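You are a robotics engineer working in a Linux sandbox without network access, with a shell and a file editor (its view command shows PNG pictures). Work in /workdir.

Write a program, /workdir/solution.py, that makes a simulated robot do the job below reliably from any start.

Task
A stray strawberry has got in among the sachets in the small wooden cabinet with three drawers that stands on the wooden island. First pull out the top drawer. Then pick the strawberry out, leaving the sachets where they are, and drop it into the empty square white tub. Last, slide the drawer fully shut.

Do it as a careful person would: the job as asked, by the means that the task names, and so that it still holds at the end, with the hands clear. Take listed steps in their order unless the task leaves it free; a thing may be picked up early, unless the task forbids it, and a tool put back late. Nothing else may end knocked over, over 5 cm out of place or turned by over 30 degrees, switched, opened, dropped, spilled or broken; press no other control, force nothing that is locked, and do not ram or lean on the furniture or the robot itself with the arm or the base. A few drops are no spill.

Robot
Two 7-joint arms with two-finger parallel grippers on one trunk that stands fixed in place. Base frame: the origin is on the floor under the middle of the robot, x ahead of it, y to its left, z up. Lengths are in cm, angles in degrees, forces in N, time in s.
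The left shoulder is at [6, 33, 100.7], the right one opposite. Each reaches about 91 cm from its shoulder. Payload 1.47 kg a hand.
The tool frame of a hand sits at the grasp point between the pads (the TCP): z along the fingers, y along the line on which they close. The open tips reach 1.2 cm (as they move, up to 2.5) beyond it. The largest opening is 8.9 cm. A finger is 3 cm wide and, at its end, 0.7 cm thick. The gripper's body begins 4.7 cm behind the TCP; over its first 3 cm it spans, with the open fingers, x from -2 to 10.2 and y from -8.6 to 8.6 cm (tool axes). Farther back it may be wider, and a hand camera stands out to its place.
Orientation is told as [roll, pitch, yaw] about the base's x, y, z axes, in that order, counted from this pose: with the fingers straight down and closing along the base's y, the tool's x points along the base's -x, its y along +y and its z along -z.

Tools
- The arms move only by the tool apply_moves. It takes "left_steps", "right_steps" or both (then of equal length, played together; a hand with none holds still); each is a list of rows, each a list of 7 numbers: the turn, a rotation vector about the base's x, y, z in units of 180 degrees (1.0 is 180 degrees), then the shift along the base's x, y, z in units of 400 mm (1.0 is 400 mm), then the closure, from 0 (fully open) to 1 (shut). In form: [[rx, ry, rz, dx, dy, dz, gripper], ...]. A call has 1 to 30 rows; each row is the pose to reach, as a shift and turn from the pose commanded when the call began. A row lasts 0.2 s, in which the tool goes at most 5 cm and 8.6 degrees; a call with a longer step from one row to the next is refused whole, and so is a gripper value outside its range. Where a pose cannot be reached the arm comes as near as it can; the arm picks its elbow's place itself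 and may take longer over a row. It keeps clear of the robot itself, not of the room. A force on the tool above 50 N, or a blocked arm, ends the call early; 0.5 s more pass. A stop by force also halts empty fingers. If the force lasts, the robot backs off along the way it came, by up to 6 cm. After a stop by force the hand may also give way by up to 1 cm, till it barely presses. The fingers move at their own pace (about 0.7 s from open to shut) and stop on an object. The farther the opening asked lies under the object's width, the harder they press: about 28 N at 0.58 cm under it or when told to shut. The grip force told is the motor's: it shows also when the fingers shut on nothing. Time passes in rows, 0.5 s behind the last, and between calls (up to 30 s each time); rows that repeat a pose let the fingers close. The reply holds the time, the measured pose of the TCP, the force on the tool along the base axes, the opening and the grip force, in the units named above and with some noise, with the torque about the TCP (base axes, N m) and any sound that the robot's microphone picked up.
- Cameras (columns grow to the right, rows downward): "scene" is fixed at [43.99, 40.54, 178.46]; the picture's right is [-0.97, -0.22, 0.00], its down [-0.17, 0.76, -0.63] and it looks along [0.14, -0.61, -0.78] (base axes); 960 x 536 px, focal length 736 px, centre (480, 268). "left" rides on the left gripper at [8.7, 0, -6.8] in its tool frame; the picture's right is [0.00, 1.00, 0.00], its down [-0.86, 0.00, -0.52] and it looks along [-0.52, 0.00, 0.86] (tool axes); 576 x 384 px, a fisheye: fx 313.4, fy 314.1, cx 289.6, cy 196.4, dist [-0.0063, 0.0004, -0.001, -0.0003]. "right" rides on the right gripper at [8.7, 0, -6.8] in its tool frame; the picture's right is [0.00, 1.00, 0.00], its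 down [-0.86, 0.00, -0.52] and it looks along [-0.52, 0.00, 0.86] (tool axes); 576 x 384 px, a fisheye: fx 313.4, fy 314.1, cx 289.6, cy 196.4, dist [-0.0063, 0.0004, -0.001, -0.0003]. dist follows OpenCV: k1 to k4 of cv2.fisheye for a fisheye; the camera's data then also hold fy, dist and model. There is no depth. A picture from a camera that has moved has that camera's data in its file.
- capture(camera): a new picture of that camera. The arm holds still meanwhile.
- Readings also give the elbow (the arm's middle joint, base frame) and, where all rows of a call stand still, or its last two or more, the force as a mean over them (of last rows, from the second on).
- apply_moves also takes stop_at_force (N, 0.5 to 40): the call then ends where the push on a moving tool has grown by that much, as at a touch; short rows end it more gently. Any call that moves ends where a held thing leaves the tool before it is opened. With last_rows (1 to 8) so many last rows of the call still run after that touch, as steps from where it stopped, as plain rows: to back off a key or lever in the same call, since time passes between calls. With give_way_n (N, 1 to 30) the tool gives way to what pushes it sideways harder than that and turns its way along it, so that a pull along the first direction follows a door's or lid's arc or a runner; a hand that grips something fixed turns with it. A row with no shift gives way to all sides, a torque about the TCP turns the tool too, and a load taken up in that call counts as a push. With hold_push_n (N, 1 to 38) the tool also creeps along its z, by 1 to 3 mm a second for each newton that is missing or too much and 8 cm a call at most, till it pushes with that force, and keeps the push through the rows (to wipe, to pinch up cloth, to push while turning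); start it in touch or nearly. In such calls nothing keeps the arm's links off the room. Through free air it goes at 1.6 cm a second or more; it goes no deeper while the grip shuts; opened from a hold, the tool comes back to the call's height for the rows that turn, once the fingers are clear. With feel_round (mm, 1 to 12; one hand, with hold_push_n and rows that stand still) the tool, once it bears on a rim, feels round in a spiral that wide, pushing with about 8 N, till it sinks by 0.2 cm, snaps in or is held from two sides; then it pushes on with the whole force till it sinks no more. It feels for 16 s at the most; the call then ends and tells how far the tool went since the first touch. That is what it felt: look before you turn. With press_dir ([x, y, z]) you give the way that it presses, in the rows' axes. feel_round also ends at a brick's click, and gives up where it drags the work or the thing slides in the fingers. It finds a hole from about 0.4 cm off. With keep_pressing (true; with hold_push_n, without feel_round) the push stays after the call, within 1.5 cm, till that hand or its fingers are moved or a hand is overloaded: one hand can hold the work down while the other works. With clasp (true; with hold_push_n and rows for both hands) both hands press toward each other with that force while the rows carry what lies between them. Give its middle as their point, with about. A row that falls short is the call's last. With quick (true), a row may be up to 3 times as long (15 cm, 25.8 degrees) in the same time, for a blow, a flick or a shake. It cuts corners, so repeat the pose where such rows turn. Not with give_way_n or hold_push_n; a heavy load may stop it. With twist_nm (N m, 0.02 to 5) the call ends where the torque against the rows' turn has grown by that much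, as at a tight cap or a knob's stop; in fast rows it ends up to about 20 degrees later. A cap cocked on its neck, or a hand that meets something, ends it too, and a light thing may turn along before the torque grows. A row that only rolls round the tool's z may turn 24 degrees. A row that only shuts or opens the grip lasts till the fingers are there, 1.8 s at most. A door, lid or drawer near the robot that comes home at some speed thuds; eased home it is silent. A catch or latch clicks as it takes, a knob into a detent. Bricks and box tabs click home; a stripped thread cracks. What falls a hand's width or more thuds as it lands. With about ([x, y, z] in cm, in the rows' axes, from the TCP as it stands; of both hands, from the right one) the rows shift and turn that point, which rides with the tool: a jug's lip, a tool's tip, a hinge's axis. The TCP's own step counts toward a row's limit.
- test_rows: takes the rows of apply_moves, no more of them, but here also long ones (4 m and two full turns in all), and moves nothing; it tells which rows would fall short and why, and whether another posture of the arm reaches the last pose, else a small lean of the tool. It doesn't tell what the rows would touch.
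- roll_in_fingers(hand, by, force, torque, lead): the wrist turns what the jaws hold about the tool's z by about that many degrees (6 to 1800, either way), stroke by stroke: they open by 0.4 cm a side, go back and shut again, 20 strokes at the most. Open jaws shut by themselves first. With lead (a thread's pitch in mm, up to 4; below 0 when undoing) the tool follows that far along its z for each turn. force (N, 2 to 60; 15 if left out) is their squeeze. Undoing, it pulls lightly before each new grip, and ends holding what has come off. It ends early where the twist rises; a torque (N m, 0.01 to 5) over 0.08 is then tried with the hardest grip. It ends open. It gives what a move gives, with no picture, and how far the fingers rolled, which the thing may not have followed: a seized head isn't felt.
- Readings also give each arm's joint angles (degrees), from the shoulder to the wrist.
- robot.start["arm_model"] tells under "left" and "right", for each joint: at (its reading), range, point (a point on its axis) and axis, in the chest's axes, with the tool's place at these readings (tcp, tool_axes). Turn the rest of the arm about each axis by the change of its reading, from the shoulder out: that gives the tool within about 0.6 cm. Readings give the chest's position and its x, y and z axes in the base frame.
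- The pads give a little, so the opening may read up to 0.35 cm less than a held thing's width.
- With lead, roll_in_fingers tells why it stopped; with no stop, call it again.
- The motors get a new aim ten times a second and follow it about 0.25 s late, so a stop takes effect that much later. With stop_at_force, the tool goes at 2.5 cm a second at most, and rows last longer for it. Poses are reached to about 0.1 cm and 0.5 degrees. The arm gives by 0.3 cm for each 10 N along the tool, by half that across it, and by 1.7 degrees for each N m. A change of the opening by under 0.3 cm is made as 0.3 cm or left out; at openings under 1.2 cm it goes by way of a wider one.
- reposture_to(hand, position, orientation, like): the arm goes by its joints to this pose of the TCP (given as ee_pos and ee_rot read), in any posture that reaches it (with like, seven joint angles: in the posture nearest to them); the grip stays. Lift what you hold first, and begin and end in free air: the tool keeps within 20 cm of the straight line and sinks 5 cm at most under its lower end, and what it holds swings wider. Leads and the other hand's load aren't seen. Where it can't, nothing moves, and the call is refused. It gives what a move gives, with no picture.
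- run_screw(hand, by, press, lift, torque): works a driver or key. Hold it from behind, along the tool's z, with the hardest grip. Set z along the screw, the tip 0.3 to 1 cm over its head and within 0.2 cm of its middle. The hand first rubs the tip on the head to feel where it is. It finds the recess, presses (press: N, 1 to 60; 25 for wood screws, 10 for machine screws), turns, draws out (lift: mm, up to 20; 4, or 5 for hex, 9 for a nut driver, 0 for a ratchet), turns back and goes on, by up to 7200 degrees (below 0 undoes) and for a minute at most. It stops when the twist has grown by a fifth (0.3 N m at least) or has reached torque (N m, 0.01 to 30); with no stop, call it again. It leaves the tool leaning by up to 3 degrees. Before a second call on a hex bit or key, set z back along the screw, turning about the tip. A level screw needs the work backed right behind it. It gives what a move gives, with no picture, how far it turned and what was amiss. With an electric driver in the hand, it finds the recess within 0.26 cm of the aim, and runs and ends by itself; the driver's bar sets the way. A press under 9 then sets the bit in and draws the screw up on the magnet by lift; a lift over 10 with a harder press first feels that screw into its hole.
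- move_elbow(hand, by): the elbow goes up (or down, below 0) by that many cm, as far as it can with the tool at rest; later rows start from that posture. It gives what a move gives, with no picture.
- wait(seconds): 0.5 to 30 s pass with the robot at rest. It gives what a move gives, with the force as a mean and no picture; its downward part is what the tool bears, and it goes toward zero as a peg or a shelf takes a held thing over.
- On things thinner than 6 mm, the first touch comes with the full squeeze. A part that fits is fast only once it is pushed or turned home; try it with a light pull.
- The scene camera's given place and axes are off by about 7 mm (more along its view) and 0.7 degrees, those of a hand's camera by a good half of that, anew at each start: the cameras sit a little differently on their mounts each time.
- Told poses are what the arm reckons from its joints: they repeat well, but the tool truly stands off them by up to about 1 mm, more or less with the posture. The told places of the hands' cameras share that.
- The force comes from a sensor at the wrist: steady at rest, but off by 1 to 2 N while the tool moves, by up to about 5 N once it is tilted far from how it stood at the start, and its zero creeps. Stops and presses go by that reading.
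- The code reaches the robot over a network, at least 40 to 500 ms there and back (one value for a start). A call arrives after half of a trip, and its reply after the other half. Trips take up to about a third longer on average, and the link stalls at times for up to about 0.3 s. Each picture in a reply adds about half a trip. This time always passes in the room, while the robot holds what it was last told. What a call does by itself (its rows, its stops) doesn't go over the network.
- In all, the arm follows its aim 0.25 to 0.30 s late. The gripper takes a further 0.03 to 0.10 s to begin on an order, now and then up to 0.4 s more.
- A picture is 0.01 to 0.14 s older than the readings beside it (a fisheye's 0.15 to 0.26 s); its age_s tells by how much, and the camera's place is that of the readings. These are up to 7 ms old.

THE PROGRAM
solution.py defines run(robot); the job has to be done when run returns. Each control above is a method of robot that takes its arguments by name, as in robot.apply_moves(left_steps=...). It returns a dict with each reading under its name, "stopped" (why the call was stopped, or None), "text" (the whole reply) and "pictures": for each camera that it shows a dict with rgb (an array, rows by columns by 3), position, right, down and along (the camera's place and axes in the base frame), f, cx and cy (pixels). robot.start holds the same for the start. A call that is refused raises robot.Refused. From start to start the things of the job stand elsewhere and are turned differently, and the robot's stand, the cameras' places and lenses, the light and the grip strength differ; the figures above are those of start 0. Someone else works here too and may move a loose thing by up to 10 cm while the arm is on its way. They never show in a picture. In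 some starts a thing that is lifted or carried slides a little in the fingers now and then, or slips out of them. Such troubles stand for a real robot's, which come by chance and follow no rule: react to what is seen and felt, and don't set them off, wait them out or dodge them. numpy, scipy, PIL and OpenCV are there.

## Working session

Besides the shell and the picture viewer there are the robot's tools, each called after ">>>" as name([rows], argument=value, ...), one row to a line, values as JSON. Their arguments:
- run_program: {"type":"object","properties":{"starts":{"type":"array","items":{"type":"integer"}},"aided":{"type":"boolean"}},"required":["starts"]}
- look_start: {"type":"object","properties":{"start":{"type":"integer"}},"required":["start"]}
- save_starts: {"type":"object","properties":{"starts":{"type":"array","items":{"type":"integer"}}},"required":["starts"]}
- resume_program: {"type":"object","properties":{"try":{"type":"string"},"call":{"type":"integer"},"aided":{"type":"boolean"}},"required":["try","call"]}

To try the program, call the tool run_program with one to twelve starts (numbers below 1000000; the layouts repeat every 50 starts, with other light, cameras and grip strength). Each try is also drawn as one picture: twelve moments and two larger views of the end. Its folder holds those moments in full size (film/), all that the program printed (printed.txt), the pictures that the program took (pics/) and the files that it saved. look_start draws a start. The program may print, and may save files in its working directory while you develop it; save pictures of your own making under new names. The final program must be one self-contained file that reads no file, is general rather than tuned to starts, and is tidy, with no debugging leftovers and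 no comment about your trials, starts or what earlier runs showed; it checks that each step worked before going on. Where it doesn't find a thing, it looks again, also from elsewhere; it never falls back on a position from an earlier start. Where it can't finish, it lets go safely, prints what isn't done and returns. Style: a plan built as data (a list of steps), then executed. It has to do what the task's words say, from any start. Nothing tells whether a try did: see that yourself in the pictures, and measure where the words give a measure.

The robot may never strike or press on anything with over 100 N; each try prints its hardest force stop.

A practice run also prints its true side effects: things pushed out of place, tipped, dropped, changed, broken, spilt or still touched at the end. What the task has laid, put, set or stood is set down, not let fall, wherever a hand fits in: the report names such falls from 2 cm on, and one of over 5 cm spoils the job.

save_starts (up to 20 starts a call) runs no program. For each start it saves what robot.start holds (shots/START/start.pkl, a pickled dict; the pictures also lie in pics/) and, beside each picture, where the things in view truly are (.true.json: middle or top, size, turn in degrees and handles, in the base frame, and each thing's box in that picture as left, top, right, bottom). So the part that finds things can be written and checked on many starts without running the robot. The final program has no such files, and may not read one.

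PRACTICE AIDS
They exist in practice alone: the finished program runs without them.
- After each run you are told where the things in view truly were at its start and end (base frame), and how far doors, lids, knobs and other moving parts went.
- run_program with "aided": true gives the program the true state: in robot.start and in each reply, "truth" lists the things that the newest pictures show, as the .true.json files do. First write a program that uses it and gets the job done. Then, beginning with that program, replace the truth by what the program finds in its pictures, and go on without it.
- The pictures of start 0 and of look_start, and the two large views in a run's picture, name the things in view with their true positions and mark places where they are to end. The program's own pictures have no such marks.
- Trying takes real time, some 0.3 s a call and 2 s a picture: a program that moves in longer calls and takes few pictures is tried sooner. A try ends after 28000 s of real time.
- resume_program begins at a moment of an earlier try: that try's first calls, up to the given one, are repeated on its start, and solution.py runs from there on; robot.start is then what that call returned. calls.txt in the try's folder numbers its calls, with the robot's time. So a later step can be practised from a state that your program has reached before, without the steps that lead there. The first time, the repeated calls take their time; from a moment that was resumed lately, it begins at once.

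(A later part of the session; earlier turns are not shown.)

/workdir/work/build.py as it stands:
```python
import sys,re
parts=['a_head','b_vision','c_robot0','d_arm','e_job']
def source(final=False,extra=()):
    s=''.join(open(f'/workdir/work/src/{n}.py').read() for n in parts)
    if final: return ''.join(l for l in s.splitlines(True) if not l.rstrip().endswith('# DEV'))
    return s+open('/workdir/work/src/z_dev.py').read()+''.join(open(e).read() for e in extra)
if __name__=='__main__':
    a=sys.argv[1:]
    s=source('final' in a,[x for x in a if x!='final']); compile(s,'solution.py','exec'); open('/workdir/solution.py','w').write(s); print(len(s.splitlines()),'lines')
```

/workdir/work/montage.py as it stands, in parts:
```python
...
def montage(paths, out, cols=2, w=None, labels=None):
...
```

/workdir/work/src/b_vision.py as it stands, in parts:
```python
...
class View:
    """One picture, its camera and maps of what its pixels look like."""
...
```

```bash
cd /workdir/runs; for d in 009 010 011 012; do echo "== $d"; cat ${d}_start0/printed.txt | tail -50; done; ls 013_start0; cat 013_start0/calls.txt | tail -80 | cut -c1-250
```

```text
== 009
   SIZE 3.15 0.79
grip 3.50 n1 eps0.3 69.9 3.48 0.1 [-0.1, -0.1, 0.1] None []
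grip 3.20 n1 eps0.3 71.5 3.24 0.5 [-0.4, -0.1, 0.1] None []
   wait 72.7 3.24 1.0 [-0.1, -0.1, 0.0] None []
   wait 73.9 3.24 1.2 [-0.3, -0.2, 0.0] None []
   wait 75.1 3.24 0.7 [-0.2, -0.1, 0.0] None []
grip 4.60 n1 eps0.0 76.3 4.63 0.1 [0.0, 0.0, 0.3] None []
   SIZE 3.14 0.79
grip 3.50 n2 eps0.0 78.0 3.52 0.1 [-0.3, 0.0, 0.1] None []
grip 3.20 n2 eps0.0 79.7 3.24 0.2 [-0.3, 0.2, 0.5] stopped in row 2 (right hand): the held thing left the tool; the commanded pose is now the measured one []
   wait 80.9 3.24 0.0 [-0.3, -0.1, 0.2] None []
   wait 82.2 3.24 0.0 [0.0, -0.3, 0.1] None []
   wait 83.5 3.24 0.1 [-0.3, 0.0, 0.1] None []
grip 4.60 n1 eps0.0 84.7 4.63 0.1 [-0.1, -0.1, 0.1] None []
   SIZE 2.84 0.87
grip 3.38 n1 eps-0.3 86.6 3.44 0.0 [-0.2, -0.1, 0.2] None []
grip 3.06 n1 eps-0.3 88.1 3.04 0.1 [-0.2, 0.1, -0.2] None []
   wait 89.4 3.04 0.0 [-0.3, 0.1, 0.0] None []
   wait 90.6 3.04 0.0 [0.0, 0.4, -0.1] None []
   wait 91.8 3.04 0.1 [-0.2, 0.0, -0.2] None []
   wait 93.0 3.04 0.0 [-0.3, 0.4, -0.3] None []
grip 4.60 n1 eps0.0 94.2 4.63 0.1 [-0.3, 0.2, 0.0] None []
   SIZE 2.84 0.87
grip 3.38 n2 eps0.0 96.0 3.44 0.1 [-0.3, 0.1, 0.1] None []
grip 3.06 n2 eps0.0 97.2 3.04 0.0 [0.2, 0.3, 0.0] None []
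   wait 98.4 3.04 0.0 [-0.2, -0.1, -0.2] None []
   wait 99.6 3.04 0.1 [-0.2, 0.2, 0.0] None []
   wait 100.9 3.04 0.0 [-0.3, 0.2, 0.0] None []
   wait 102.1 3.04 0.0 [-0.2, 0.1, -0.2] None []
grip 4.60 n1 eps0.0 103.3 4.63 0.0 [-0.2, 0.2, -0.1] None []
   SIZE 2.84 0.88
grip 3.50 n1 eps-0.3 104.7 3.52 0.0 [-0.2, 0.3, 0.1] None []
grip 3.20 n1 eps0.3 106.2 3.24 0.2 [-0.5, 0.0, 0.0] None []
grip 2.90 n1 eps-0.3 107.2 3.0 0.8 [-0.6, -0.1, -0.2] None []
   wait 108.4 2.95 0.8 [-0.1, -0.1, 0.0] None []
   wait 109.6 2.95 0.7 [-0.5, 0.0, -0.2] None []
   wait 110.8 2.95 0.8 [-0.3, 0.1, 0.0] None []
   wait 112.1 3.0 1.1 [-0.1, 0.0, -0.1] None []
grip 4.60 n1 eps0.0 113.3 4.56 0.0 [-0.3, 0.3, -0.3] None []
   SIZE 2.83 0.88
== 010
3.32
1 0.3 3.52>3.48 0.1N 2.0s | 3.22>3.24 1.2N 1.6s | wait>3.24 0.8N | 4.60>4.63 0.1N 1.2s SIZE 3.29
1 0.3 3.49>3.52 0.1N 1.8s | 3.19>3.19 1.7N 1.6s | wait>3.19 1.6N | 4.60>4.60 0.1N 1.2s SIZE 3.3
1 0.3 3.50>3.48 0.0N 1.8s | 3.20>3.24 0.6N 1.6s | wait>3.24 1.6N | 4.60>4.63 0.1N 1.2s SIZE 3.28
1 0.3 3.38>3.44 0.0N 1.3s | 3.03>3.12 3.6N 1.5s | wait>3.12 4.3N | 4.60>4.60 0.1N 1.2s SIZE 3.28
1 0.3 3.38>3.40 0.0N 1.8s | 3.03>3.12 3.2N 1.0s | wait>3.17 3.5N | 4.60>4.60 0.1N 1.2s SIZE 3.3
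1 0.3 3.40>3.40 0.0N 1.9s | 3.05>3.17 2.9N 1.5s | wait>3.17 3.3N | 4.60>4.63 0.1N 1.2s SIZE 3.3
1 0.3 3.50>3.52 0.1N 1.4s | 3.20>3.29 1.0N 1.0s | 2.90>3.08 4.1N 1.5s | wait>3.04 4.7N | 4.60>4.63 0.0N 1.6s SIZE 3.22
1 0.3 3.42>3.44 0.0N 1.9s | 3.12>3.08 4.0N 1.6s | 2.82>3.00 5.6N 1.5s | wait>3.00 5.9N | 4.60>4.63 0.0N 1.3s SIZE 3.23
1 0.3 2.93>3.00 4.3N 2.0s | wait>3.00 4.2N | 4.60>4.60 0.1N 1.2s SIZE 3.22
1 0.3 2.92>3.04 3.6N 1.8s | wait>3.04 3.2N | 4.60>4.60 0.1N 1.2s SIZE 3.2
1 0 3.30>3.31 0.2N 1.5s | 2.95>3.04 3.7N 1.6s | wait>3.04 2.9N | 4.60>4.60 0.0N 1.2s SIZE 3.19
1 0 3.29>3.31 0.0N 1.6s | 2.94>3.04 3.0N 1.5s | wait>3.04 3.4N | 4.60>4.63 0.0N 1.2s SIZE 3.19
1 0 3.29>3.31 0.1N 1.5s | 2.94>3.04 3.4N 1.0s | wait>3.04 2.6N | 4.60>4.63 0.1N 1.2s SIZE 3.2
2 0.3 3.30>3.31 0.0N 1.5s | 2.95>3.04 3.1N 1.2s | wait>3.04 2.4N | 4.60>4.63 0.0N 1.2s SIZE 3.18
2 0.3 3.28>3.24 0.1N 1.5s | 2.93>3.08 2.4N 1.7s STOP | wait>2.83 0.0N | 4.60>4.63 0.0N 1.2s SIZE 2.78
2 0.3 2.88>2.83 0.0N 1.5s | 2.53>2.48 24.3N 1.2s | wait>2.52 1.1N | 4.60>4.63 0.0N 1.1s SIZE 2.61
== 011
3.32
3.65>3.67 0.1N 1.6s | 3.34>3.31 0.3N 1.6s | 3.03>3.12 4.7N 0.9s | still>3.12 5.0N 1.7s | move>3.12 5.0N 2.1s | 4.60>4.56 0.1N 1.2s SIZE 
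3.70>3.67 0.0N 1.2s | 3.39>3.36 0.0N 1.0s | 3.08>3.17 2.8N 1.5s | move>3.17 2.1N 2.1s | 4.60>4.56 0.1N 1.2s SIZE 
3.60>3.55 0.0N 1.2s | 3.29>3.31 0.7N 1.5s | 2.98>2.95 0.7N 1.8s STOP | move>3.00 0.1N 2.2s | 4.60>4.56 0.0N 1.1s SIZE 3.0
3.75>3.76 0.0N 1.6s | 3.44>3.48 0.1N 0.9s | 3.13>3.08 0.0N 1.0s | still>3.08 0.0N 1.6s | move>3.08 0.0N 2.2s | 4.60>4.56 0.1N 1.2s SIZE 
3.65>3.67 0.0N 1.2s | 3.34>3.36 0.1N 1.5s | 3.03>3.00 0.4N 1.5s | move>3.00 0.9N 2.2s | 4.60>4.60 0.1N 1.6s SIZE 
3.70>3.72 0.0N 1.2s | 3.39>3.40 0.0N 1.5s | 3.08>3.12 0.0N 1.0s | move>3.12 0.1N 2.2s | 4.60>4.60 0.0N 1.2s SIZE 3.02
3.60>3.60 0.0N 1.6s | 3.29>3.31 0.0N 1.5s | 2.98>3.00 0.0N 1.6s | still>3.00 0.2N 1.6s | move>3.00 0.9N 2.1s | 4.60>4.60 0.0N 1.2s SIZE 
3.75>3.72 0.1N 1.2s | 3.44>3.40 0.0N 1.0s | 3.13>3.12 0.1N 1.0s | move>3.12 0.0N 2.1s | 4.60>4.60 0.2N 1.2s SIZE 
3.65>3.60 0.1N 1.2s | 3.34>3.31 0.1N 1.5s | 3.03>3.00 0.2N 1.6s | move>3.00 0.0N 2.1s | 4.60>4.60 0.1N 1.2s SIZE 2.98
3.70>3.72 0.0N 1.6s | 3.39>3.40 0.1N 0.9s | 3.08>3.12 0.0N 1.0s | still>3.12 0.0N 1.6s | move>3.12 0.0N 2.2s | 4.60>4.60 0.1N 1.2s SIZE 
3.60>3.60 0.0N 1.1s | 3.29>3.31 0.0N 1.6s | 2.98>3.00 0.0N 0.9s | move>3.00 0.0N 2.2s | 4.60>4.60 0.0N 1.2s SIZE 
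3.75>3.72 0.0N 1.2s | 3.44>3.40 0.1N 1.0s | 3.13>3.12 0.1N 1.5s | move>3.12 0.0N 2.3s | 4.60>4.60 0.1N 1.2s SIZE 3.0
3.65>3.60 0.0N 1.5s | 3.34>3.31 0.0N 1.6s | 3.03>3.00 0.0N 1.5s | still>3.00 0.0N 1.6s | move>3.00 0.0N 2.2s | 4.60>4.60 0.1N 1.6s SIZE 
3.70>3.72 0.1N 1.2s | 3.39>3.40 0.1N 1.5s | 3.08>3.12 0.1N 1.6s | move>3.12 0.1N 2.1s | 4.60>4.60 0.1N 1.2s SIZE 
3.60>3.60 0.0N 1.2s | 3.29>3.31 0.1N 1.6s | 2.98>3.00 0.1N 0.9s | move>3.00 0.0N 2.4s | 4.60>4.60 0.2N 1.1s SIZE 3.03
3.75>3.72 0.0N 1.6s | 3.44>3.40 0.1N 1.5s | 3.13>3.12 0.0N 1.0s | still>3.12 0.1N 1.6s | move>3.12 0.1N 2.2s | 4.60>4.60 0.1N 1.2s SIZE 
3.65>3.60 0.1N 1.1s | 3.34>3.31 0.1N 1.6s | 3.03>3.00 0.1N 1.0s | move>3.00 0.0N 2.2s | 4.60>4.60 0.1N 1.2s SIZE 
3.70>3.72 0.1N 1.2s | 3.39>3.40 0.1N 1.5s | 3.08>3.12 0.0N 1.6s | move>3.12 0.1N 2.2s | 4.60>4.60 0.1N 1.2s SIZE 3.05
3.60>3.60 0.1N 1.6s | 3.29>3.31 0.0N 0.9s | 2.98>3.00 0.1N 1.6s | still>3.00 0.2N 1.6s | move>3.00 0.2N 2.1s | 4.60>4.60 0.0N 1.3s SIZE 
3.75>3.72 0.1N 1.1s | 3.44>3.40 0.0N 1.0s | 3.13>3.12 0.1N 1.5s | move>3.12 0.1N 2.2s | 4.60>4.60 0.1N 1.2s SIZE 
3.65>3.60 0.0N 1.2s | 3.34>3.31 0.0N 1.0s | 3.03>3.00 0.1N 0.9s | move>3.00 0.1N 2.2s | 4.60>4.60 0.1N 1.2s SIZE 3.04
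3.70>3.72 0.1N 1.5s | 3.39>3.40 0.0N 1.5s | 3.08>3.12 0.1N 1.0s | still>3.12 0.1N 1.6s | move>3.12 0.1N 2.1s | 4.60>4.60 0.0N 1.2s SIZE 
3.60>3.60 0.1N 1.2s | 3.29>3.31 0.2N 1.6s | 2.98>3.00 0.1N 1.5s | move>3.00 0.0N 2.2s | 4.60>4.60 0.0N 1.2s SIZE 
3.75>3.72 0.0N 1.2s | 3.44>3.40 0.0N 0.9s | 3.13>3.12 0.0N 1.0s | move>3.12 0.2N 2.2s | 4.60>4.60 0.1N 1.2s SIZE 3.01
== 012
3.32
0 3.92>3.89 0.1N 2.0s | 3.04>3.17 2.9N 1.6s | wait>3.17 3.5N
1 3.92>3.92 0.1N 1.5s | 3.04>3.17 3.5N 1.6s | wait>3.17 3.3N
2 3.92>3.92 0.0N 1.5s | 3.04>3.12 4.3N 1.0s | wait>3.12 4.4N
3 3.92>3.89 0.0N 1.7s | 3.04>3.17 3.5N 1.5s | wait>3.17 3.5N
4 3.92>3.92 0.0N 1.5s | 3.04>3.17 3.2N 1.5s | wait>3.17 2.9N
5 3.92>3.92 0.0N 1.5s | 3.04>2.95 0.0N 2.4s STOP | wait>2.95 0.1N | 4.60>4.56 0.1N 1.2s | SIZE 2.82
6 3.42>3.36 0.1N 1.9s | 2.54>2.64 9.6N 1.2s | wait>2.52 0.1N | 4.60>4.60 0.0N 1.4s | SIZE 2.57
7 3.17>3.19 0.1N 1.3s | 2.29>2.33 1.4N 1.9s STOP | wait>2.33 0.8N | 4.60>4.60 0.1N 1.2s | SIZE 2.56
8 3.16>3.19 0.2N 1.3s | 2.28>2.35 1.4N 1.5s | wait>2.35 0.5N | 4.60>4.63 0.0N 1.2s | SIZE 2.58
9 3.18>3.12 0.0N 1.8s | 2.30>2.35 0.5N 1.6s | wait>2.35 0.8N | 4.60>4.56 0.1N 1.2s | SIZE 2.57
10 3.17>3.17 0.1N 1.3s | 2.29>2.33 1.7N 1.0s | wait>2.33 1.4N
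11 3.17>3.19 0.1N 1.0s | 2.29>2.35 0.6N 1.0s | wait>2.35 0.6N | 4.60>4.63 0.0N 1.2s | SIZE 2.58
12 3.18>3.17 0.0N 1.9s | 2.30>2.35 0.6N 1.6s | wait>2.35 0.8N | 4.60>4.56 0.1N 1.2s | SIZE 2.58
13 3.18>3.17 0.0N 1.3s | 2.30>2.33 1.4N 1.0s | wait>2.33 1.1N | 4.60>4.60 0.1N 1.1s | SIZE 2.56
14 3.16>3.12 0.1N 1.4s | 2.28>2.35 1.2N 1.0s | wait>2.35 0.8N | 4.60>4.63 0.1N 1.4s | SIZE 2.56
15 3.16>3.17 0.1N 1.5s | 2.28>2.33 1.2N 1.5s | wait>2.33 1.2N
16 3.16>3.19 0.1N 0.9s | 2.28>2.33 0.9N 1.6s | wait>2.35 0.9N | 4.60>4.63 0.0N 1.4s | SIZE 2.56
17 3.16>3.12 0.2N 1.8s | 2.28>2.33 1.7N 1.0s | wait>2.33 1.7N
18 3.16>3.19 0.0N 1.5s | 2.28>2.33 1.2N 1.6s | wait>2.33 0.8N | 4.60>4.63 0.2N 1.2s | SIZE 2.58
19 3.18>3.12 0.1N 1.9s | 2.30>2.35 0.9N 1.5s | wait>2.35 1.1N | 4.60>4.56 0.1N 1.2s | SIZE 2.58
20 3.18>3.17 0.1N 1.8s | 2.30>2.33 2.1N 1.6s | wait>2.33 1.0N | 4.60>4.60 0.1N 1.1s | SIZE 2.58
21 3.18>3.19 0.1N 1.5s | 2.30>2.35 1.5N 1.6s | wait>2.35 1.8N
22 3.18>3.17 0.1N 1.6s | 2.30>2.35 0.4N 1.6s | wait>2.35 0.0N | 4.60>4.56 0.1N 1.2s | SIZE 2.57
23 3.17>3.17 0.1N 1.8s | 2.29>2.33 1.4N 1.6s | wait>2.33 1.4N
24 3.17>3.19 0.1N 1.0s | 2.29>2.35 0.5N 1.5s | wait>2.35 1.3N
25 3.17>3.17 0.1N 1.6s | 2.29>2.33 1.6N 1.5s | wait>2.33 1.8N
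26 3.17>3.19 0.0N 1.5s | 2.29>2.35 1.0N 1.0s | wait>2.35 1.5N
27 3.17>3.12 0.0N 0.9s | 2.29>2.35 0.2N 1.0s | wait>2.35 0.6N | 4.60>4.56 0.1N 1.1s | SIZE 2.56
28 3.16>3.17 0.1N 1.9s | 2.28>2.33 1.2N 1.6s | wait>2.33 1.5N
29 3.16>3.12 0.0N 1.5s | 2.28>2.35 0.4N 1.5s | wait>2.35 1.2N
30 3.16>3.17 0.1N 1.0s | 2.28>2.33 2.0N 1.0s | wait>2.33 0.6N | 4.60>4.60 0.0N 1.2s | SIZE 2.58
31 3.18>3.19 0.0N 1.9s | 2.30>2.35 0.6N 1.0s | wait>2.35 0.9N | 4.60>4.63 0.1N 1.1s | SIZE 2.58
32 3.18>3.12 0.1N 1.4s | 2.30>2.35 0.4N 1.6s | wait>2.35 0.7N | 4.60>4.56 0.0N 1.2s | SIZE 2.59
33 3.19>3.17 0.0N 1.8s | 2.31>2.33 1.4N 1.6s | wait>2.33 1.6N
34 3.19>3.19 0.1N 1.5s | 2.31>2.35 0.9N 1.0s | wait>2.35 1.4N
35 3.19>3.17 0.0N 1.0s | 2.31>2.35 1.4N 1.0s | wait>2.35 0.0N | 4.60>4.56 0.0N 1.4s | SIZE 2.56
36 3.16>3.17 0.1N 1.8s | 2.28>2.33 1.8N 1.0s | wait>2.33 2.0N
37 3.16>3.12 0.0N 1.5s | 2.28>2.35 0.7N 1.5s | wait>2.35 0.8N | 4.60>4.63 0.1N 1.2s | SIZE 2.57
38 3.17>3.17 0.0N 1.9s | 2.29>2.33 1.6N 1.6s | wait>2.33 1.3N
39 3.17>3.19 0.1N 1.5s | 2.29>2.35 1.2N 1.6s | wait>2.35 1.0N | 4.60>4.63 0.0N 1.2s | SIZE 2.56
40 3.16>3.12 0.0N 1.3s | 2.28>2.33 2.1N 1.6s | wait>2.33 1.2N
41 3.16>3.19 0.1N 1.5s | 2.28>2.33 1.2N 1.6s | wait>2.35 0.7N | 4.60>4.63 0.0N 1.2s | SIZE 2.59
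42 3.19>3.24 0.0N 1.3s | 2.31>2.35 0.7N 1.6s | wait>2.35 0.9N | 4.60>4.56 0.1N 1.4s | SIZE 2.59
43 3.19>3.17 0.0N 1.9s | 2.31>2.33 1.9N 1.6s | wait>2.33 1.2N
44 3.19>3.19 0.1N 1.5s | 2.31>2.35 0.3N 1.0s | wait>2.35 1.1N | 4.60>4.63 0.1N 1.1s | SIZE 2.60
dents 2 of 45 4.60>4.63 0.1N 1.4s 2.61
calls.txt
film
film.png
pics
printed.txt
solution.py
4 14.3 s apply_moves
5 18.9 s apply_moves
6 23.3 s apply_moves
7 23.6 s capture
8 25.3 s apply_moves
9 25.6 s test_rows
10 31.0 s apply_moves
11 31.2 s capture
12 36.0 s apply_moves
13 37.6 s apply_moves
14 42.1 s apply_moves
15 44.2 s apply_moves
16 47.0 s apply_moves
17 47.2 s capture
18 47.6 s test_rows
19 51.8 s apply_moves
20 55.6 s apply_moves
21 55.8 s capture
22 57.6 s apply_moves
23 57.9 s test_rows
24 59.7 s apply_moves
25 59.9 s capture
26 63.9 s apply_moves
27 67.6 s apply_moves
28 67.9 s capture
29 68.2 s capture
30 69.4 s apply_moves
31 69.8 s capture
32 71.1 s apply_moves
33 72.5 s apply_moves
34 73.7 s wait
35 75.2 s apply_moves
36 76.6 s apply_moves
37 77.8 s wait
38 79.3 s apply_moves
39 80.7 s apply_moves
40 82.0 s wait
41 83.5 s apply_moves
42 84.7 s apply_moves
43 86.0 s wait
44 86.9 s apply_moves
45 88.8 s apply_moves
46 90.0 s wait
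47 91.2 s apply_moves
48 91.4 s capture
49 92.7 s apply_moves
50 94.1 s apply_moves
51 95.3 s wait
52 96.3 s apply_moves
53 98.3 s apply_moves
54 99.5 s wait
55 101.0 s apply_moves
56 102.6 s apply_moves
57 103.8 s wait
58 105.4 s apply_moves
59 107.5 s apply_moves
60 108.7 s wait
61 110.3 s apply_moves
62 112.1 s apply_moves
63 113.3 s wait
64 114.8 s apply_moves
65 116.7 s apply_moves
66 117.9 s wait
67 119.5 s apply_moves
68 121.2 s apply_moves
69 122.4 s wait
70 124.0 s apply_moves
71 125.6 s apply_moves
72 126.8 s wait
73 128.3 s apply_moves
74 130.5 s apply_moves
75 131.7 s wait
76 133.2 s apply_moves
77 134.8 s apply_moves
78 136.0 s wait
79 137.5 s apply_moves
80 139.1 s apply_moves
81 140.3 s wait
82 141.6 s apply_moves
83 141.8 s capture
```

```bash
cd /workdir/runs; cat 008_start0/printed.txt | cut -c1-260; ls 008_start0 008_start0/film
```

```text
Step: find the cabinet and the tub
[0]   see #0 scene cabinet found (184, 0.9) [77.41 -7.57  1.28  0.   -0.08] handle err [ 0.73 -0.27  0.  ] travel true 0.0 berry [81.2, -7.3, 112.4]
[0]   see #0 scene tub found (54, 0.83) [67.51  2.89 15.83  0.01  0.  ] err [ 0.41 -0.21]
[0] arms [np.float64(2.9), np.float64(-3.8)]
[10] move left [ 24.   41.  128.7   0.    0.    0. ] -> [ 0.01  0.03 -0.06  0.1   0.    0.1 ] [  56.  -46.  -23.   88.  -23.  134. -156.] F [0. 0. 0.] grip 8.88 0.1 None []
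Step: pull out the top drawer
[14] move right [  53.6   -8.   123.5   70.     1.5 -178.7] -> [-13.09  -5.9    1.26 -51.26  -1.1  130.87] [ 59. -23. -16.  96. -18.  91. -91.] F [ 0.  -0.1 -0.3] grip 8.88 0.1 None []
[19] move right [  53.6   -8.   123.5   70.     1.5 -178.7] -> [ -4.4   -1.92   0.44 -17.11  -0.29  43.81] [ 37. -26.   0. 119. -40.  48.  10.] F [-0.6  0.1 -0.2] grip 8.88 0.1 None []
[23] move right [  53.6   -8.   123.5   70.     1.5 -178.7] -> [ 0.01  0.04 -0.04 -0.3   0.05 -0.03] [ 20. -22.  11. 123. -65.  29.  78.] F [-0.6 -0.3 -0.2] grip 8.88 0.0 None []
[23]   see #3 right cabinet True (222, 0.86) [76.76 -7.38  0.78 -0.04 -0.08] handle err [ 0.1  -0.04 -0.04] travel true 0.0 berry [81.2, -7.3, 112.4]
[23] grip 4.0 -> 4.0 0.1 F [-0.5  0.1 -0.1]
[23] approach [ 71.6  -7.4 114.2  80.    1.1 -89.2] spare 18.1 clear 0.71
[31] move right [ 64.7  -7.5 115.4  80.    1.1 -89.2] -> [ 0.01  0.01 -0.05  0.1  -0.18 -0.43] [  14.    0.   14.  113. -113.   30.   31.] F [-0.5  0.1 -0.3] grip 4.0 0.0 None []
[31]   see #4 right cabinet True (121, 0.83) [76.71 -7.36  0.77 -0.04 -0.08] handle err [ 0.05 -0.02 -0.04] travel true 0.0 berry [81.2, -7.3, 112.4]
[36] move right [ 71.6  -7.4 114.2  80.    1.1 -89.2] -> [-0.04 -0.06  0.    0.1   0.24  0.47] [  13.   12.   12.  100. -116.   27.   30.] F [-0.3 -0.2 -0.1] grip 4.0 0.1 None []
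[36] grip 0.0 -> 0.76 28.0 F [-0.4 -0.6  0. ]
[42] move right [ 59.5  -7.6 114.2  80.1   1.3 -88.8] -> [ 0.06 -0.03  0.01  0.    0.    0.  ] [  16.   -8.   15.  124. -113.   31.   34.] F [ 3.2  1.8 -0.1] grip 0.76 27.7 None []
[42] grip 4.0 -> 4.0 0.1 F [-0.3 -0.3  0.2]
[47] move right [ 52.7  -7.8 115.4  80.1   1.3 -88.8] -> [-0.11  0.03 -0.04  0.    0.    0.  ] [  18.  -21.   17.  134. -104.   32.   29.] F [-0.4 -0.5 -0.6] grip 4.0 0.1 None []
[47]   see #5 right cabinet True (119, 0.65) [76.75 -7.41  0.81 -0.03 11.96] handle err [ 0.05 -0.04 -0.03] travel true 12.0 berry [69.2, -7.5, 112.4]
Step: pick the strawberry out
[52] move right [  62.7   -7.6  128.1   35.     0.5 -179.2] -> [-4.83 -0.02 -6.01 21.39  0.12 43.13] [ 24. -11.   7. 111. -44.  37.  13.] F [-0.3 -0.1  0.2] grip 4.0 0.1 None []
[56] move right [  62.7   -7.6  128.1   35.     0.5 -179.2] -> [ 0.01 -0.09  0.    0.3   0.28  0.16] [ 25.  13.   6.  62. -19.  74.  30.] F [-0.1  0.1  0.1] grip 4.0 0.0 None []
[56]   see #6 right cabinet  (73, 0.92) [76.7  -7.36  0.94  0.   11.93] handle err [ 0.02 -0.03  0.  ] travel true 12.0 berry [69.2, -7.5, 112.4]
[56]   spot drawer [ 69.14  -7.54 112.45] size 1.03 round 0.78 fill 0.97  likely
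[56]   spot island [74.09 35.03 89.36] size 1.06 round 0.68 fill 0.39  
[56]   spot island [89.47 32.87 89.36] size 1.04 round 0.33 fill 0.77  
[56] arms [np.float64(2.1), np.float64(-4.5)]
[56] grip 4.6 -> 4.6 0.0 F [-0.1 -0.2 -0.4]
[56] approach [  69.3   -7.5  114.5   20.     0.3 -179.1] spare 1.5 clear 0.66
[60] move right [  69.3   -7.5  123.    40.     0.7 -179.1] -> [ 0.03 -0.02 -0.1   0.2  -0.13 -0.31] [ 23.  18.   5.  67. -21.  59.  32.] F [-0.5 -0.3 -0.2] grip 4.6 0.0 None []
[60]   see #7 right cabinet  (56, 0.93) [76.72 -7.34  0.95 -0.   11.9 ] handle err [ 0.07 -0.01 -0.  ] travel true 12.0 berry [69.2, -7.5, 112.4]
[60]   spot drawer [ 69.14  -7.56 112.45] size 1.03 round 0.79 fill 0.98  likely
[60]   spot island [73.97 34.65 89.36] size 0.75 round 0.39 fill 0.63  
[60]   spot island [89.08 34.41 89.36] size 0.73 round 0.45 fill 0.68  
[64] move right [  69.3   -7.6  114.5   20.     0.3 -179.1] -> [-0.02  0.09  4.28 10.2   0.14 -0.39] [ 22.  24.   6.  60. -16.  69.  28.] F [-0.4  0.1  0.2] grip 4.6 0.0 None []
[68] move right [  69.3   -7.6  114.5   20.     0.3 -179.1] -> [-0.01 -0.05  0.   -0.1   0.29  0.01] [ 21.  34.   7.  47. -12.  81.  25.] F [-0.1 -0.1  0.2] grip 4.6 0.0 None []
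[68]   see #8 right cabinet  (23, 0.83) [76.76 -7.33  0.93 -0.01 11.89] handle err [ 0.12  0.   -0.01] travel true 12.0 berry [69.2, -7.5, 112.4]
[68]   spot drawer [ 69.24  -7.58 112.44] size 1.00 round 0.79 fill 0.95  likely
[68]   spot island [73.76 35.39 89.36] size 0.68 round 0.39 fill 0.65  
[68] grip 3.7 -> 3.67 0.1 F [0.  0.  0.3]
[68] grip 3.38 -> 3.4 0.0 F [-0.2  0.3 -0.1]
[68] grip 3.06 -> 3.04 0.0 F [ 0.  -0.1 -0.3]
[68] grip 2.74 -> 2.88 6.9 F [-0.2  0.1 -0.1]
[76] move right [  69.3   -7.5  123.    40.     0.7 -179.1] -> [ -0.06  -0.07  -6.87 -16.1   -0.08  -0.  ] [ 21.  29.   6.  54. -13.  76.  26.] F [-0.3  0.3 -0.3] grip 3.0 0.1 stopped in row 5 (right hand): the held thing left the tool; the commanded pose is n
Trouble: the right hand stopped on its way: stopped in row 5 (right hand): the held thing left the tool; the commanded pose is now the measured one
[76] grip 4.6 -> 4.6 0.0 F [-0.2  0.2 -0.3]
Step: pick the strawberry out
[76]   see #9 scene cabinet  (137, 0.9) [76.78 -7.32  0.81 -0.02 11.94] handle err [ 0.09  0.05 -0.02] travel true 12.0 berry [69.3, -7.6, 112.4]
[76]   spot drawer [ 68.5   -7.45 112.43] size 0.47 round 0.41 fill 0.85  likely
[76] arms [np.float64(1.6), np.float64(-5.0)]
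[76] grip 4.6 -> 4.6 0.0 F [-0.3  0.2 -0.3]
[76] approach [  68.7   -7.4  114.4   17.5    0.2 -179.2] spare 0.8 clear 0.40
[81] move right [  68.7   -7.4  122.9   37.5    0.5 -179.2] -> [-0.07  0.05  0.03 -0.2  -0.03  0.22] [ 24.  19.   5.  64. -20.  64.  30.] F [-0.2  0.1 -0.5] grip 4.6 0.1 None []
[81]   see #10 right cabinet  (56, 0.93) [76.76 -7.33  0.85 -0.01 11.93] handle err [ 0.08  0.02 -0.01] travel true 12.0 berry [69.3, -7.6, 112.4]
[81]   spot drawer [ 69.29  -7.66 112.44] size 0.91 round 0.97 fill 0.97  likely
[81]   spot island [74.09 34.64 89.36] size 0.80 round 0.40 fill 0.60  
[84] move right [  62.8   -7.5  128.2   35.     0.5 -179.1] -> [ 0.01 -0.05  0.01  0.1  -0.09 -0.15] [ 26.  14.   6.  61. -19.  75.  30.] F [-0.5 -0.1  0.2] grip 4.6 0.0 None []
[84]   see #11 right cabinet  (75, 0.88) [76.77 -7.32  0.85 -0.02 11.91] handle err [ 0.1   0.03 -0.02] travel true 12.0 berry [69.3, -7.6, 112.4]
[84]   spot drawer [ 69.31  -7.59 112.43] size 0.89 round 0.95 fill 0.97  likely
[84]   spot island [74.11 34.98 89.36] size 1.06 round 0.65 fill 0.47  
[84]   spot island [89.48 32.74 89.36] size 1.01 round 0.31 fill 0.61  
[84] arms [np.float64(2.2), np.float64(-4.4)]
[84] grip 4.6 -> 4.6 0.0 F [-0.4 -0.2 -0.2]
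[84] approach [  69.4   -7.6  114.5   20.     0.3 -179.1] spare 1.4 clear 0.66
[88] move right [  69.4   -7.6  123.    40.     0.6 -179.1] -> [ 0.03  0.08 -0.06  0.1  -0.18 -0.02] [ 23.  18.   4.  67. -21.  60.  31.] F [-0.3 -0.3 -0.2] grip 4.6 0.0 None []
[88]   see #12 right cabinet  (56, 0.91) [76.76 -7.32  0.85 -0.02 11.91] handle err [ 0.11  0.04 -0.02] travel true 12.0 berry [69.3, -7.6, 112.4]
[88]   spot drawer [ 69.27  -7.63 112.43] size 0.90 round 0.97 fill 0.98  likely
[88]   spot island [74.1  34.65 89.36] size 0.74 round 0.35 fill 0.63  
[88]   spot island [89.16 33.99 89.36] size 0.92 round 0.46 fill 0.94  
[92] move right [  69.4   -7.6  114.4   20.     0.3 -179.1] -> [-0.01  0.01  4.05  9.5   0.17  0.05] [ 22.  25.   6.  58. -16.  70.  28.] F [-0.5  0.  -0.3] grip 4.6 0.1 None []
[96] move right [  69.4   -7.6  114.4   20.     0.3 -179.1] -> [-0.01 -0.    0.01 -0.1   0.08 -0.03] [ 21.  34.   6.  47. -12.  81.  25.] F [-0.3 -0.1 -0.1] grip 4.6 0.0 None []
[96]   see #13 right cabinet  (21, 0.71) [76.8  -7.32  0.9  -0.03 11.92] handle err [ 0.13  0.03 -0.03] travel true 12.0 berry [69.3, -7.6, 112.4]
[96]   spot drawer [ 69.35  -7.7  112.42] size 0.88 round 0.96 fill 0.96  likely
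[96]   spot island [73.75 35.25 89.36] size 0.68 round 0.43 fill 0.62  
[96] grip 3.7 -> 3.67 0.1 F [-0.3  0.3 -0.1]
[96] grip 3.38 -> 3.4 0.1 F [-0.3  0.3 -0.3]
[96] grip 3.06 -> 3.08 0.0 F [-0.5  0.1  0. ]
[96] grip 2.74 -> 2.68 0.1 F [-0.3  0.1 -0.2]
[96] grip 2.42 -> 2.52 2.4 F [-0.3  0.2 -0.1]
[107] move right [  69.4   -7.6  123.    40.     0.6 -179.1] -> [ 0.02  0.06 -0.01 -0.1   0.08 -0.24] [ 24.  18.   4.  66. -21.  60.  31.] F [-0.2 -0.1 -0.3] grip 2.52 3.3 None []
Step: drop the strawberry into the tub
[107]   see #14 scene tub True (54, 0.91) [67.04  3.17 15.33  0.02  0.  ] err [-0.06  0.07]
[107] approach [  65.3    3.2  100.6   78.     0.9 -179.4] spare 19.7 clear 1.43
[107] approach [  65.3    3.2  100.6   78.     0.9 -179.4] spare 19.7 clear 1.43
[112] move right [  61.5   -7.7  122.9   78.     0.9 -179.4] -> [-0.01 -0.03 -0.04  0.1  -0.08  0.15] [ 24.  -8.   4. 113. -92.  27.  99.] F [-0.5  0.2 -0.6] grip 2.52 3.3 None []
[114] move right [  53.5   -7.8  122.9   78.     0.9 -179.4] -> [-0.01  0.01 -0.06  0.   -0.08  0.15] [ 27. -22.   8. 126. -87.  32.  97.] F [-0.6  0.1 -0.4] grip 2.52 2.8 None []
[117] move right [  57.5    3.1  104.3   78.     0.9 -179.4] -> [-0.   -0.03  0.06 -0.1   0.13 -0.23] [  30.    9.   18.  119. -110.   50.  130.] F [-0.7  0.1 -0.4] grip 2.52 2.5 None []
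[117]   see #15 right tub True (30, 0.77) [67.04  3.14 15.33  0.08  0.  ] err [-0.06  0.04]
[123] move right [  65.3    3.2  100.6   78.     0.9 -179.4] -> [ 0.04  0.    0.01  0.   -0.08  0.11] [  27.   22.   15.  107. -118.   48.  131.] F [-0.4 -0.3 -0.3] grip 2.52 3.4 None []
[123]   see #16 right tub True (17, 1.0) [67.04  3.13 15.24  0.08  0.  ] err [-0.06  0.03]
[123] grip 4.6 -> 4.6 0.1 F [-0.9  0.1 -0.4]
[128] move right [  57.5    3.1  104.3   78.     0.9 -179.4] -> [ 0.01 -0.02  0.08  0.   -0.08  0.13] [  30.    9.   18.  119. -110.   50.  129.] F [-0.6 -0.2 -0.3] grip 4.6 0.2 None []
[128]   spot island [75.32 35.77 89.43] size 0.86 round 0.42 fill 0.67  
[128]   spot island [93.44 35.2  89.43] size 1.36 round 0.48 fill 0.50  
[128]   spot island [75.68 35.64 89.43] size 1.01 round 0.53 fill 0.64  
[128]   see #19 scene cabinet  (162, 0.91) [76.77 -7.33  0.88 -0.02 11.91] handle err [ 0.12  0.02 -0.02] travel true 12.0 berry [64.3, 3.2, 89.8]
[128]   spot tub [64.43  3.1  89.93] size 0.74 round 0.87 fill 0.96  likely
Step: slide the drawer shut
[128] grip 4.0 -> 4.0 0.1 F [-0.6 -0.3 -0.7]
[128] approach [ 59.6  -7.6 114.2  80.    1.2 -89.1] spare 28.1 clear 0.71
[136] move right [ 52.7  -7.7 115.4  80.    1.2 -89.1] -> [ 0.03 -0.02 -0.02 -0.2   0.12 -0.32] [  23.  -20.   12.  134. -104.   33.   28.] F [-0.3 -0.1 -0.3] grip 4.0 0.1 None []
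[136]   see #20 right cabinet True (118, 0.81) [76.77 -7.32  0.83 -0.02 11.91] handle err [ 0.12  0.05 -0.02] travel true 12.0 berry [64.3, 3.2, 89.8]
[141] move right [ 59.6  -7.6 114.2  80.    1.2 -89.1] -> [-0.07  0.07 -0.   -0.1   0.02  0.02] [  21.   -8.   10.  124. -112.   32.   33.] F [-0.7 -0.1 -0.3] grip 4.0 0.1 None []
[141] grip 0.0 -> 0.76 27.7 F [-0.3 -0.2  0.9]
[147] move right [ 70.7  -7.3 114.2  80.    1.2 -89. ] -> [-0.1   0.01 -0.03 -0.1   0.14  0.1 ] [  18.   11.    8.  102. -116.   27.   31.] F [-2.6  1.  -0.1] grip 0.76 27.9 None []
[150] move right [ 72.1  -7.3 114.2  79.9   1.4 -88.9] -> [-0.5   0.02 -0.01  0.    0.    0.  ] [  17.   12.    8.  100. -115.   26.   30.] F [-1.   1.2 -0.2] grip 0.76 27.7 stopped in row 12 (right hand): the force on the tool changed by as much as was asked;
[150] grip 4.0 -> 4.0 0.1 F [-0.4 -0.3 -0.5]
[154] move right [ 64.7  -7.4 115.4  79.9   1.4 -88.9] -> [ 0.04 -0.05  0.01  0.   -0.02  0.08] [  19.    0.    9.  113. -113.   29.   30.] F [-0.8  0.1 -0.6] grip 4.0 0.0 None []
[154]   see #21 right cabinet True (122, 0.88) [76.79 -7.31  0.74 -0.02 -0.03] handle err [ 0.07  0.03 -0.02] travel true 0.0 berry [64.3, 3.2, 89.8]
Step: draw the hands clear
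[159] move right [ 35.3 -20.2 128.7  41.3  17.9 -66.5] -> [ 0.   -0.04 -0.01  0.21  0.27 -0.22] [ 51. -56. -10. 124. -23.  68. -71.] F [-0.1 -0.3 -0.1] grip 4.0 0.0 None []
The job is done.
cpu 9.3
008_start0:
calls.txt
film
film.png
pics
printed.txt
solution.py
views.pkl

008_start0/film:
00_0s.png
01_14s.png
02_31s.png
03_47s.png
04_64s.png
05_75s.png
06_84s.png
07_98s.png
08_107s.png
09_129s.png
10_147s.png
11_159s.png
```

```bash
cd /workdir/runs; ls 013_start0/pics 012_start0/pics 010_start0/pics 009_start0/pics | head -120; cat ../work/montage.py; cat ../shots/0/pics/*scene*.true.json | head -60
```

```text
009_start0/pics:
038_right.json
038_right.png
039_right.json
039_right.png
048_right.json
048_right.png
056_right.json
056_right.png
066_right.json
066_right.png
076_right.json
076_right.png
086_right.json
086_right.png

010_start0/pics:
039_right.json
039_right.png
040_right.json
040_right.png
046_right.json
046_right.png
052_right.json
052_right.png
058_right.json
058_right.png
064_right.json
064_right.png
070_right.json
070_right.png
076_right.json
076_right.png
083_right.json
083_right.png
090_right.json
090_right.png
095_right.json
095_right.png
099_right.json
099_right.png
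105_right.json
105_right.png
111_right.json
111_right.png
117_right.json
117_right.png
122_right.json
122_right.png
128_right.json
128_right.png
134_right.json
134_right.png

012_start0/pics:
039_right.json
039_right.png
040_right.json
040_right.png
065_right.json
065_right.png
071_right.json
071_right.png
077_right.json
077_right.png
083_right.json
083_right.png
089_right.json
089_right.png
098_right.json
098_right.png
104_right.json
104_right.png
109_right.json
109_right.png
115_right.json
115_right.png
124_right.json
124_right.png
133_right.json
133_right.png
139_right.json
139_right.png
145_right.json
145_right.png
154_right.json
154_right.png
173_right.json
173_right.png
185_right.json
185_right.png
190_right.json
190_right.png
196_right.json
196_right.png
208_right.json
208_right.png
217_right.json
217_right.png
225_right.json
225_right.png
234_right.json
234_right.png
239_right.json
239_right.png
248_right.json
248_right.png
250_right.json
250_right.png

013_start0/pics:
039_right.json
039_right.png
040_right.json
040_right.png
042_right.json
042_right.png
063_right.json
063_right.png
105_right.json
import sys
from PIL import Image, ImageDraw
def montage(paths, out, cols=2, w=None, labels=None):
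    ims=[Image.open(p).convert('RGB') if isinstance(p,str) else Image.fromarray(p) for p in paths]
    if w: ims=[i.resize((w,int(i.height*w/i.width)),Image.LANCZOS) for i in ims]
    W=max(i.width for i in ims);H=max(i.height for i in ims)
    rows=(len(ims)+cols-1)//cols
    M=Image.new('RGB',(W*cols,H*rows))
    for k,i in enumerate(ims):
        M.paste(i,((k%cols)*W,(k//cols)*H))
        d=ImageDraw.Draw(M); t=str(labels[k] if labels else k)
        d.rectangle([(k%cols)*W,(k//cols)*H,(k%cols)*W+8+6*len(t),(k//cols)*H+13],fill='black')
        d.text(((k%cols)*W+3,(k//cols)*H+1),t,fill='yellow')
    M.save(out)
{"time_s": 0.0, "things": [{"name": "sweetener drawer", "centre": [79.8, -7.3, 113.2], "handles": [[72.3, -7.4, 114.1]], "moves": "slides", "axis": [-1.0, -0.01, 0.0], "now": 0.0, "shut_open": [0.0, 12.0], "box": [248, 158, 338, 341]}, {"name": "strawberry", "centre": [81.2, -7.3, 112.4], "size": [3.3, 2.8, 2.7], "yaw": -89.0, "tilt": 0, "foot_top_z": [111.1, 113.8], "box": [250, 238, 271, 267]}, {"name": "plastic tub", "centre": [67.1, 3.1, 93.0], "size": [11.0, 12.0, 10.0], "yaw": 15.0, "tilt": 0, "foot_top_z": [88.0, 98.0], "box": [308, 364, 411, 485]}]}
```

```bash
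cd /workdir/work; python3 -c "
from montage import montage
from PIL import Image
import numpy as np
ps=['013_start0/pics/042_right.png','013_start0/pics/063_right.png','012_start0/pics/040_right.png','012_start0/pics/065_right.png','012_start0/pics/071_right.png','009_start0/pics/048_right.png','009_start0/pics/056_right.png','010_start0/pics/128_right.png','010_start0/pics/134_right.png']
montage([np.array(Image.open('../runs/'+p).convert('RGB').crop((200,200,380,360))) for p in ps],'z.png',cols=3,w=480,labels=ps)
"
```

```text
(no output)
```

View /workdir/work/z.png

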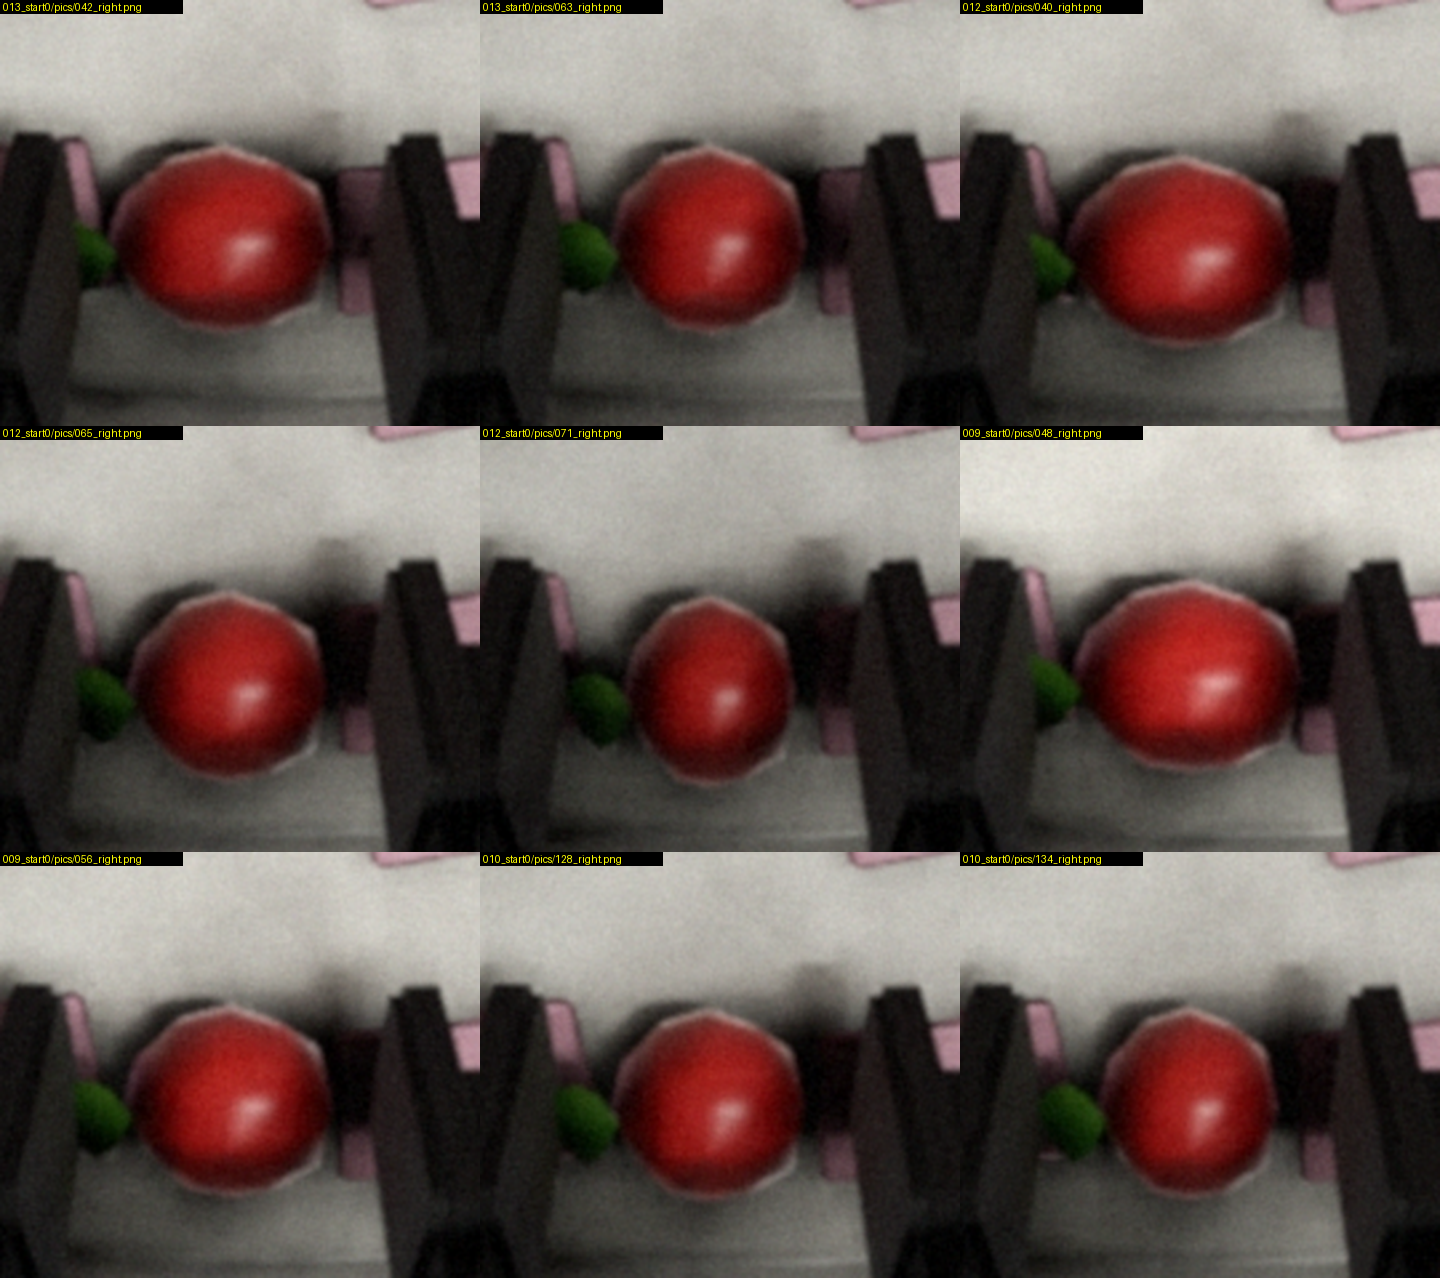

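```bash
cd /workdir/work; cat > x0.py <<'E'


class X:
    def __init__(s, robot): s.robot = robot; s.t = robot.start["time_s"]; s.r = robot.start; s.L = 3.3; s.scale = 1.0
    def call(s, tag, rows, **k):
        r = s.r = s.robot.apply_moves(right_steps=rows, **k)
        out = "%s>%.2f %.1fN %.1fs%s" % (tag, r["right_grip_width"], r["right_grasp_force"], r["time_s"] - s.t, " STOP" if r["stopped"] else ""); s.t = r["time_s"]
        return out
    def grip(s, w, n=1, dz=0.0, **kw): return s.call("%.2f" % w, [[0, 0, 0, 0, 0, dz * (k + 1) / n / 40, 1 - w / 8.88] for k in range(n)], **kw)
    def wait(s, t=0.5):
        r = s.r = s.robot.wait(seconds=t); s.t = r["time_s"]; return "w>%.2f %.1fN" % (r["right_grip_width"], r["right_grasp_force"])
    def size(s):
        v = View("right", s.robot.capture(camera="right")["pictures"]["right"], np.zeros((1, 4)))
        m = (v.looks["red"] > 0.5)[220:360, 220:360]; return round(m.any(0).sum() * 3.3 / 83 * s.scale, 2)
    def cycles(s, name, count, close, low, opener=lambda s: s.grip(s.L + 0.6), every=10):
        dents = 0; F = []
        for k in range(count):
            log = [opener(s), *close(s), s.wait()]
            F.append(s.r["right_grasp_force"])
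            odd = F[-1] < low or any("STOP" in l for l in log)
            if odd or k % every == every - 1:
                log.append(s.grip(4.6)); new = s.size(); log.append("SIZE %.2f" % new)
                if new < s.L - 0.12: dents += 1; s.L = new; log.append("DENT")
            if odd or k < 2 or k % every == every - 1: print(k, " | ".join(log))
            if s.L < 2.6: break
        print("==", name, "dents", dents, "of", k + 1, "F %.1f +- %.1f" % (np.mean(F), np.std(F)))
E
cat > x1.py <<'E'


def run(robot):
    x = X(robot); print(x.size())
    x.cycles("touch then deeper", 40, lambda s: [s.grip(s.L - 0.05), s.grip(s.L - 0.37)], 2.0)
    if x.L > 2.6: x.cycles("direct 0.42", 40, lambda s: [s.grip(s.L - 0.42)], 2.0, lambda s: s.grip(4.6))
E
python3 build.py x0.py x1.py
```

```text
1406 lines
```

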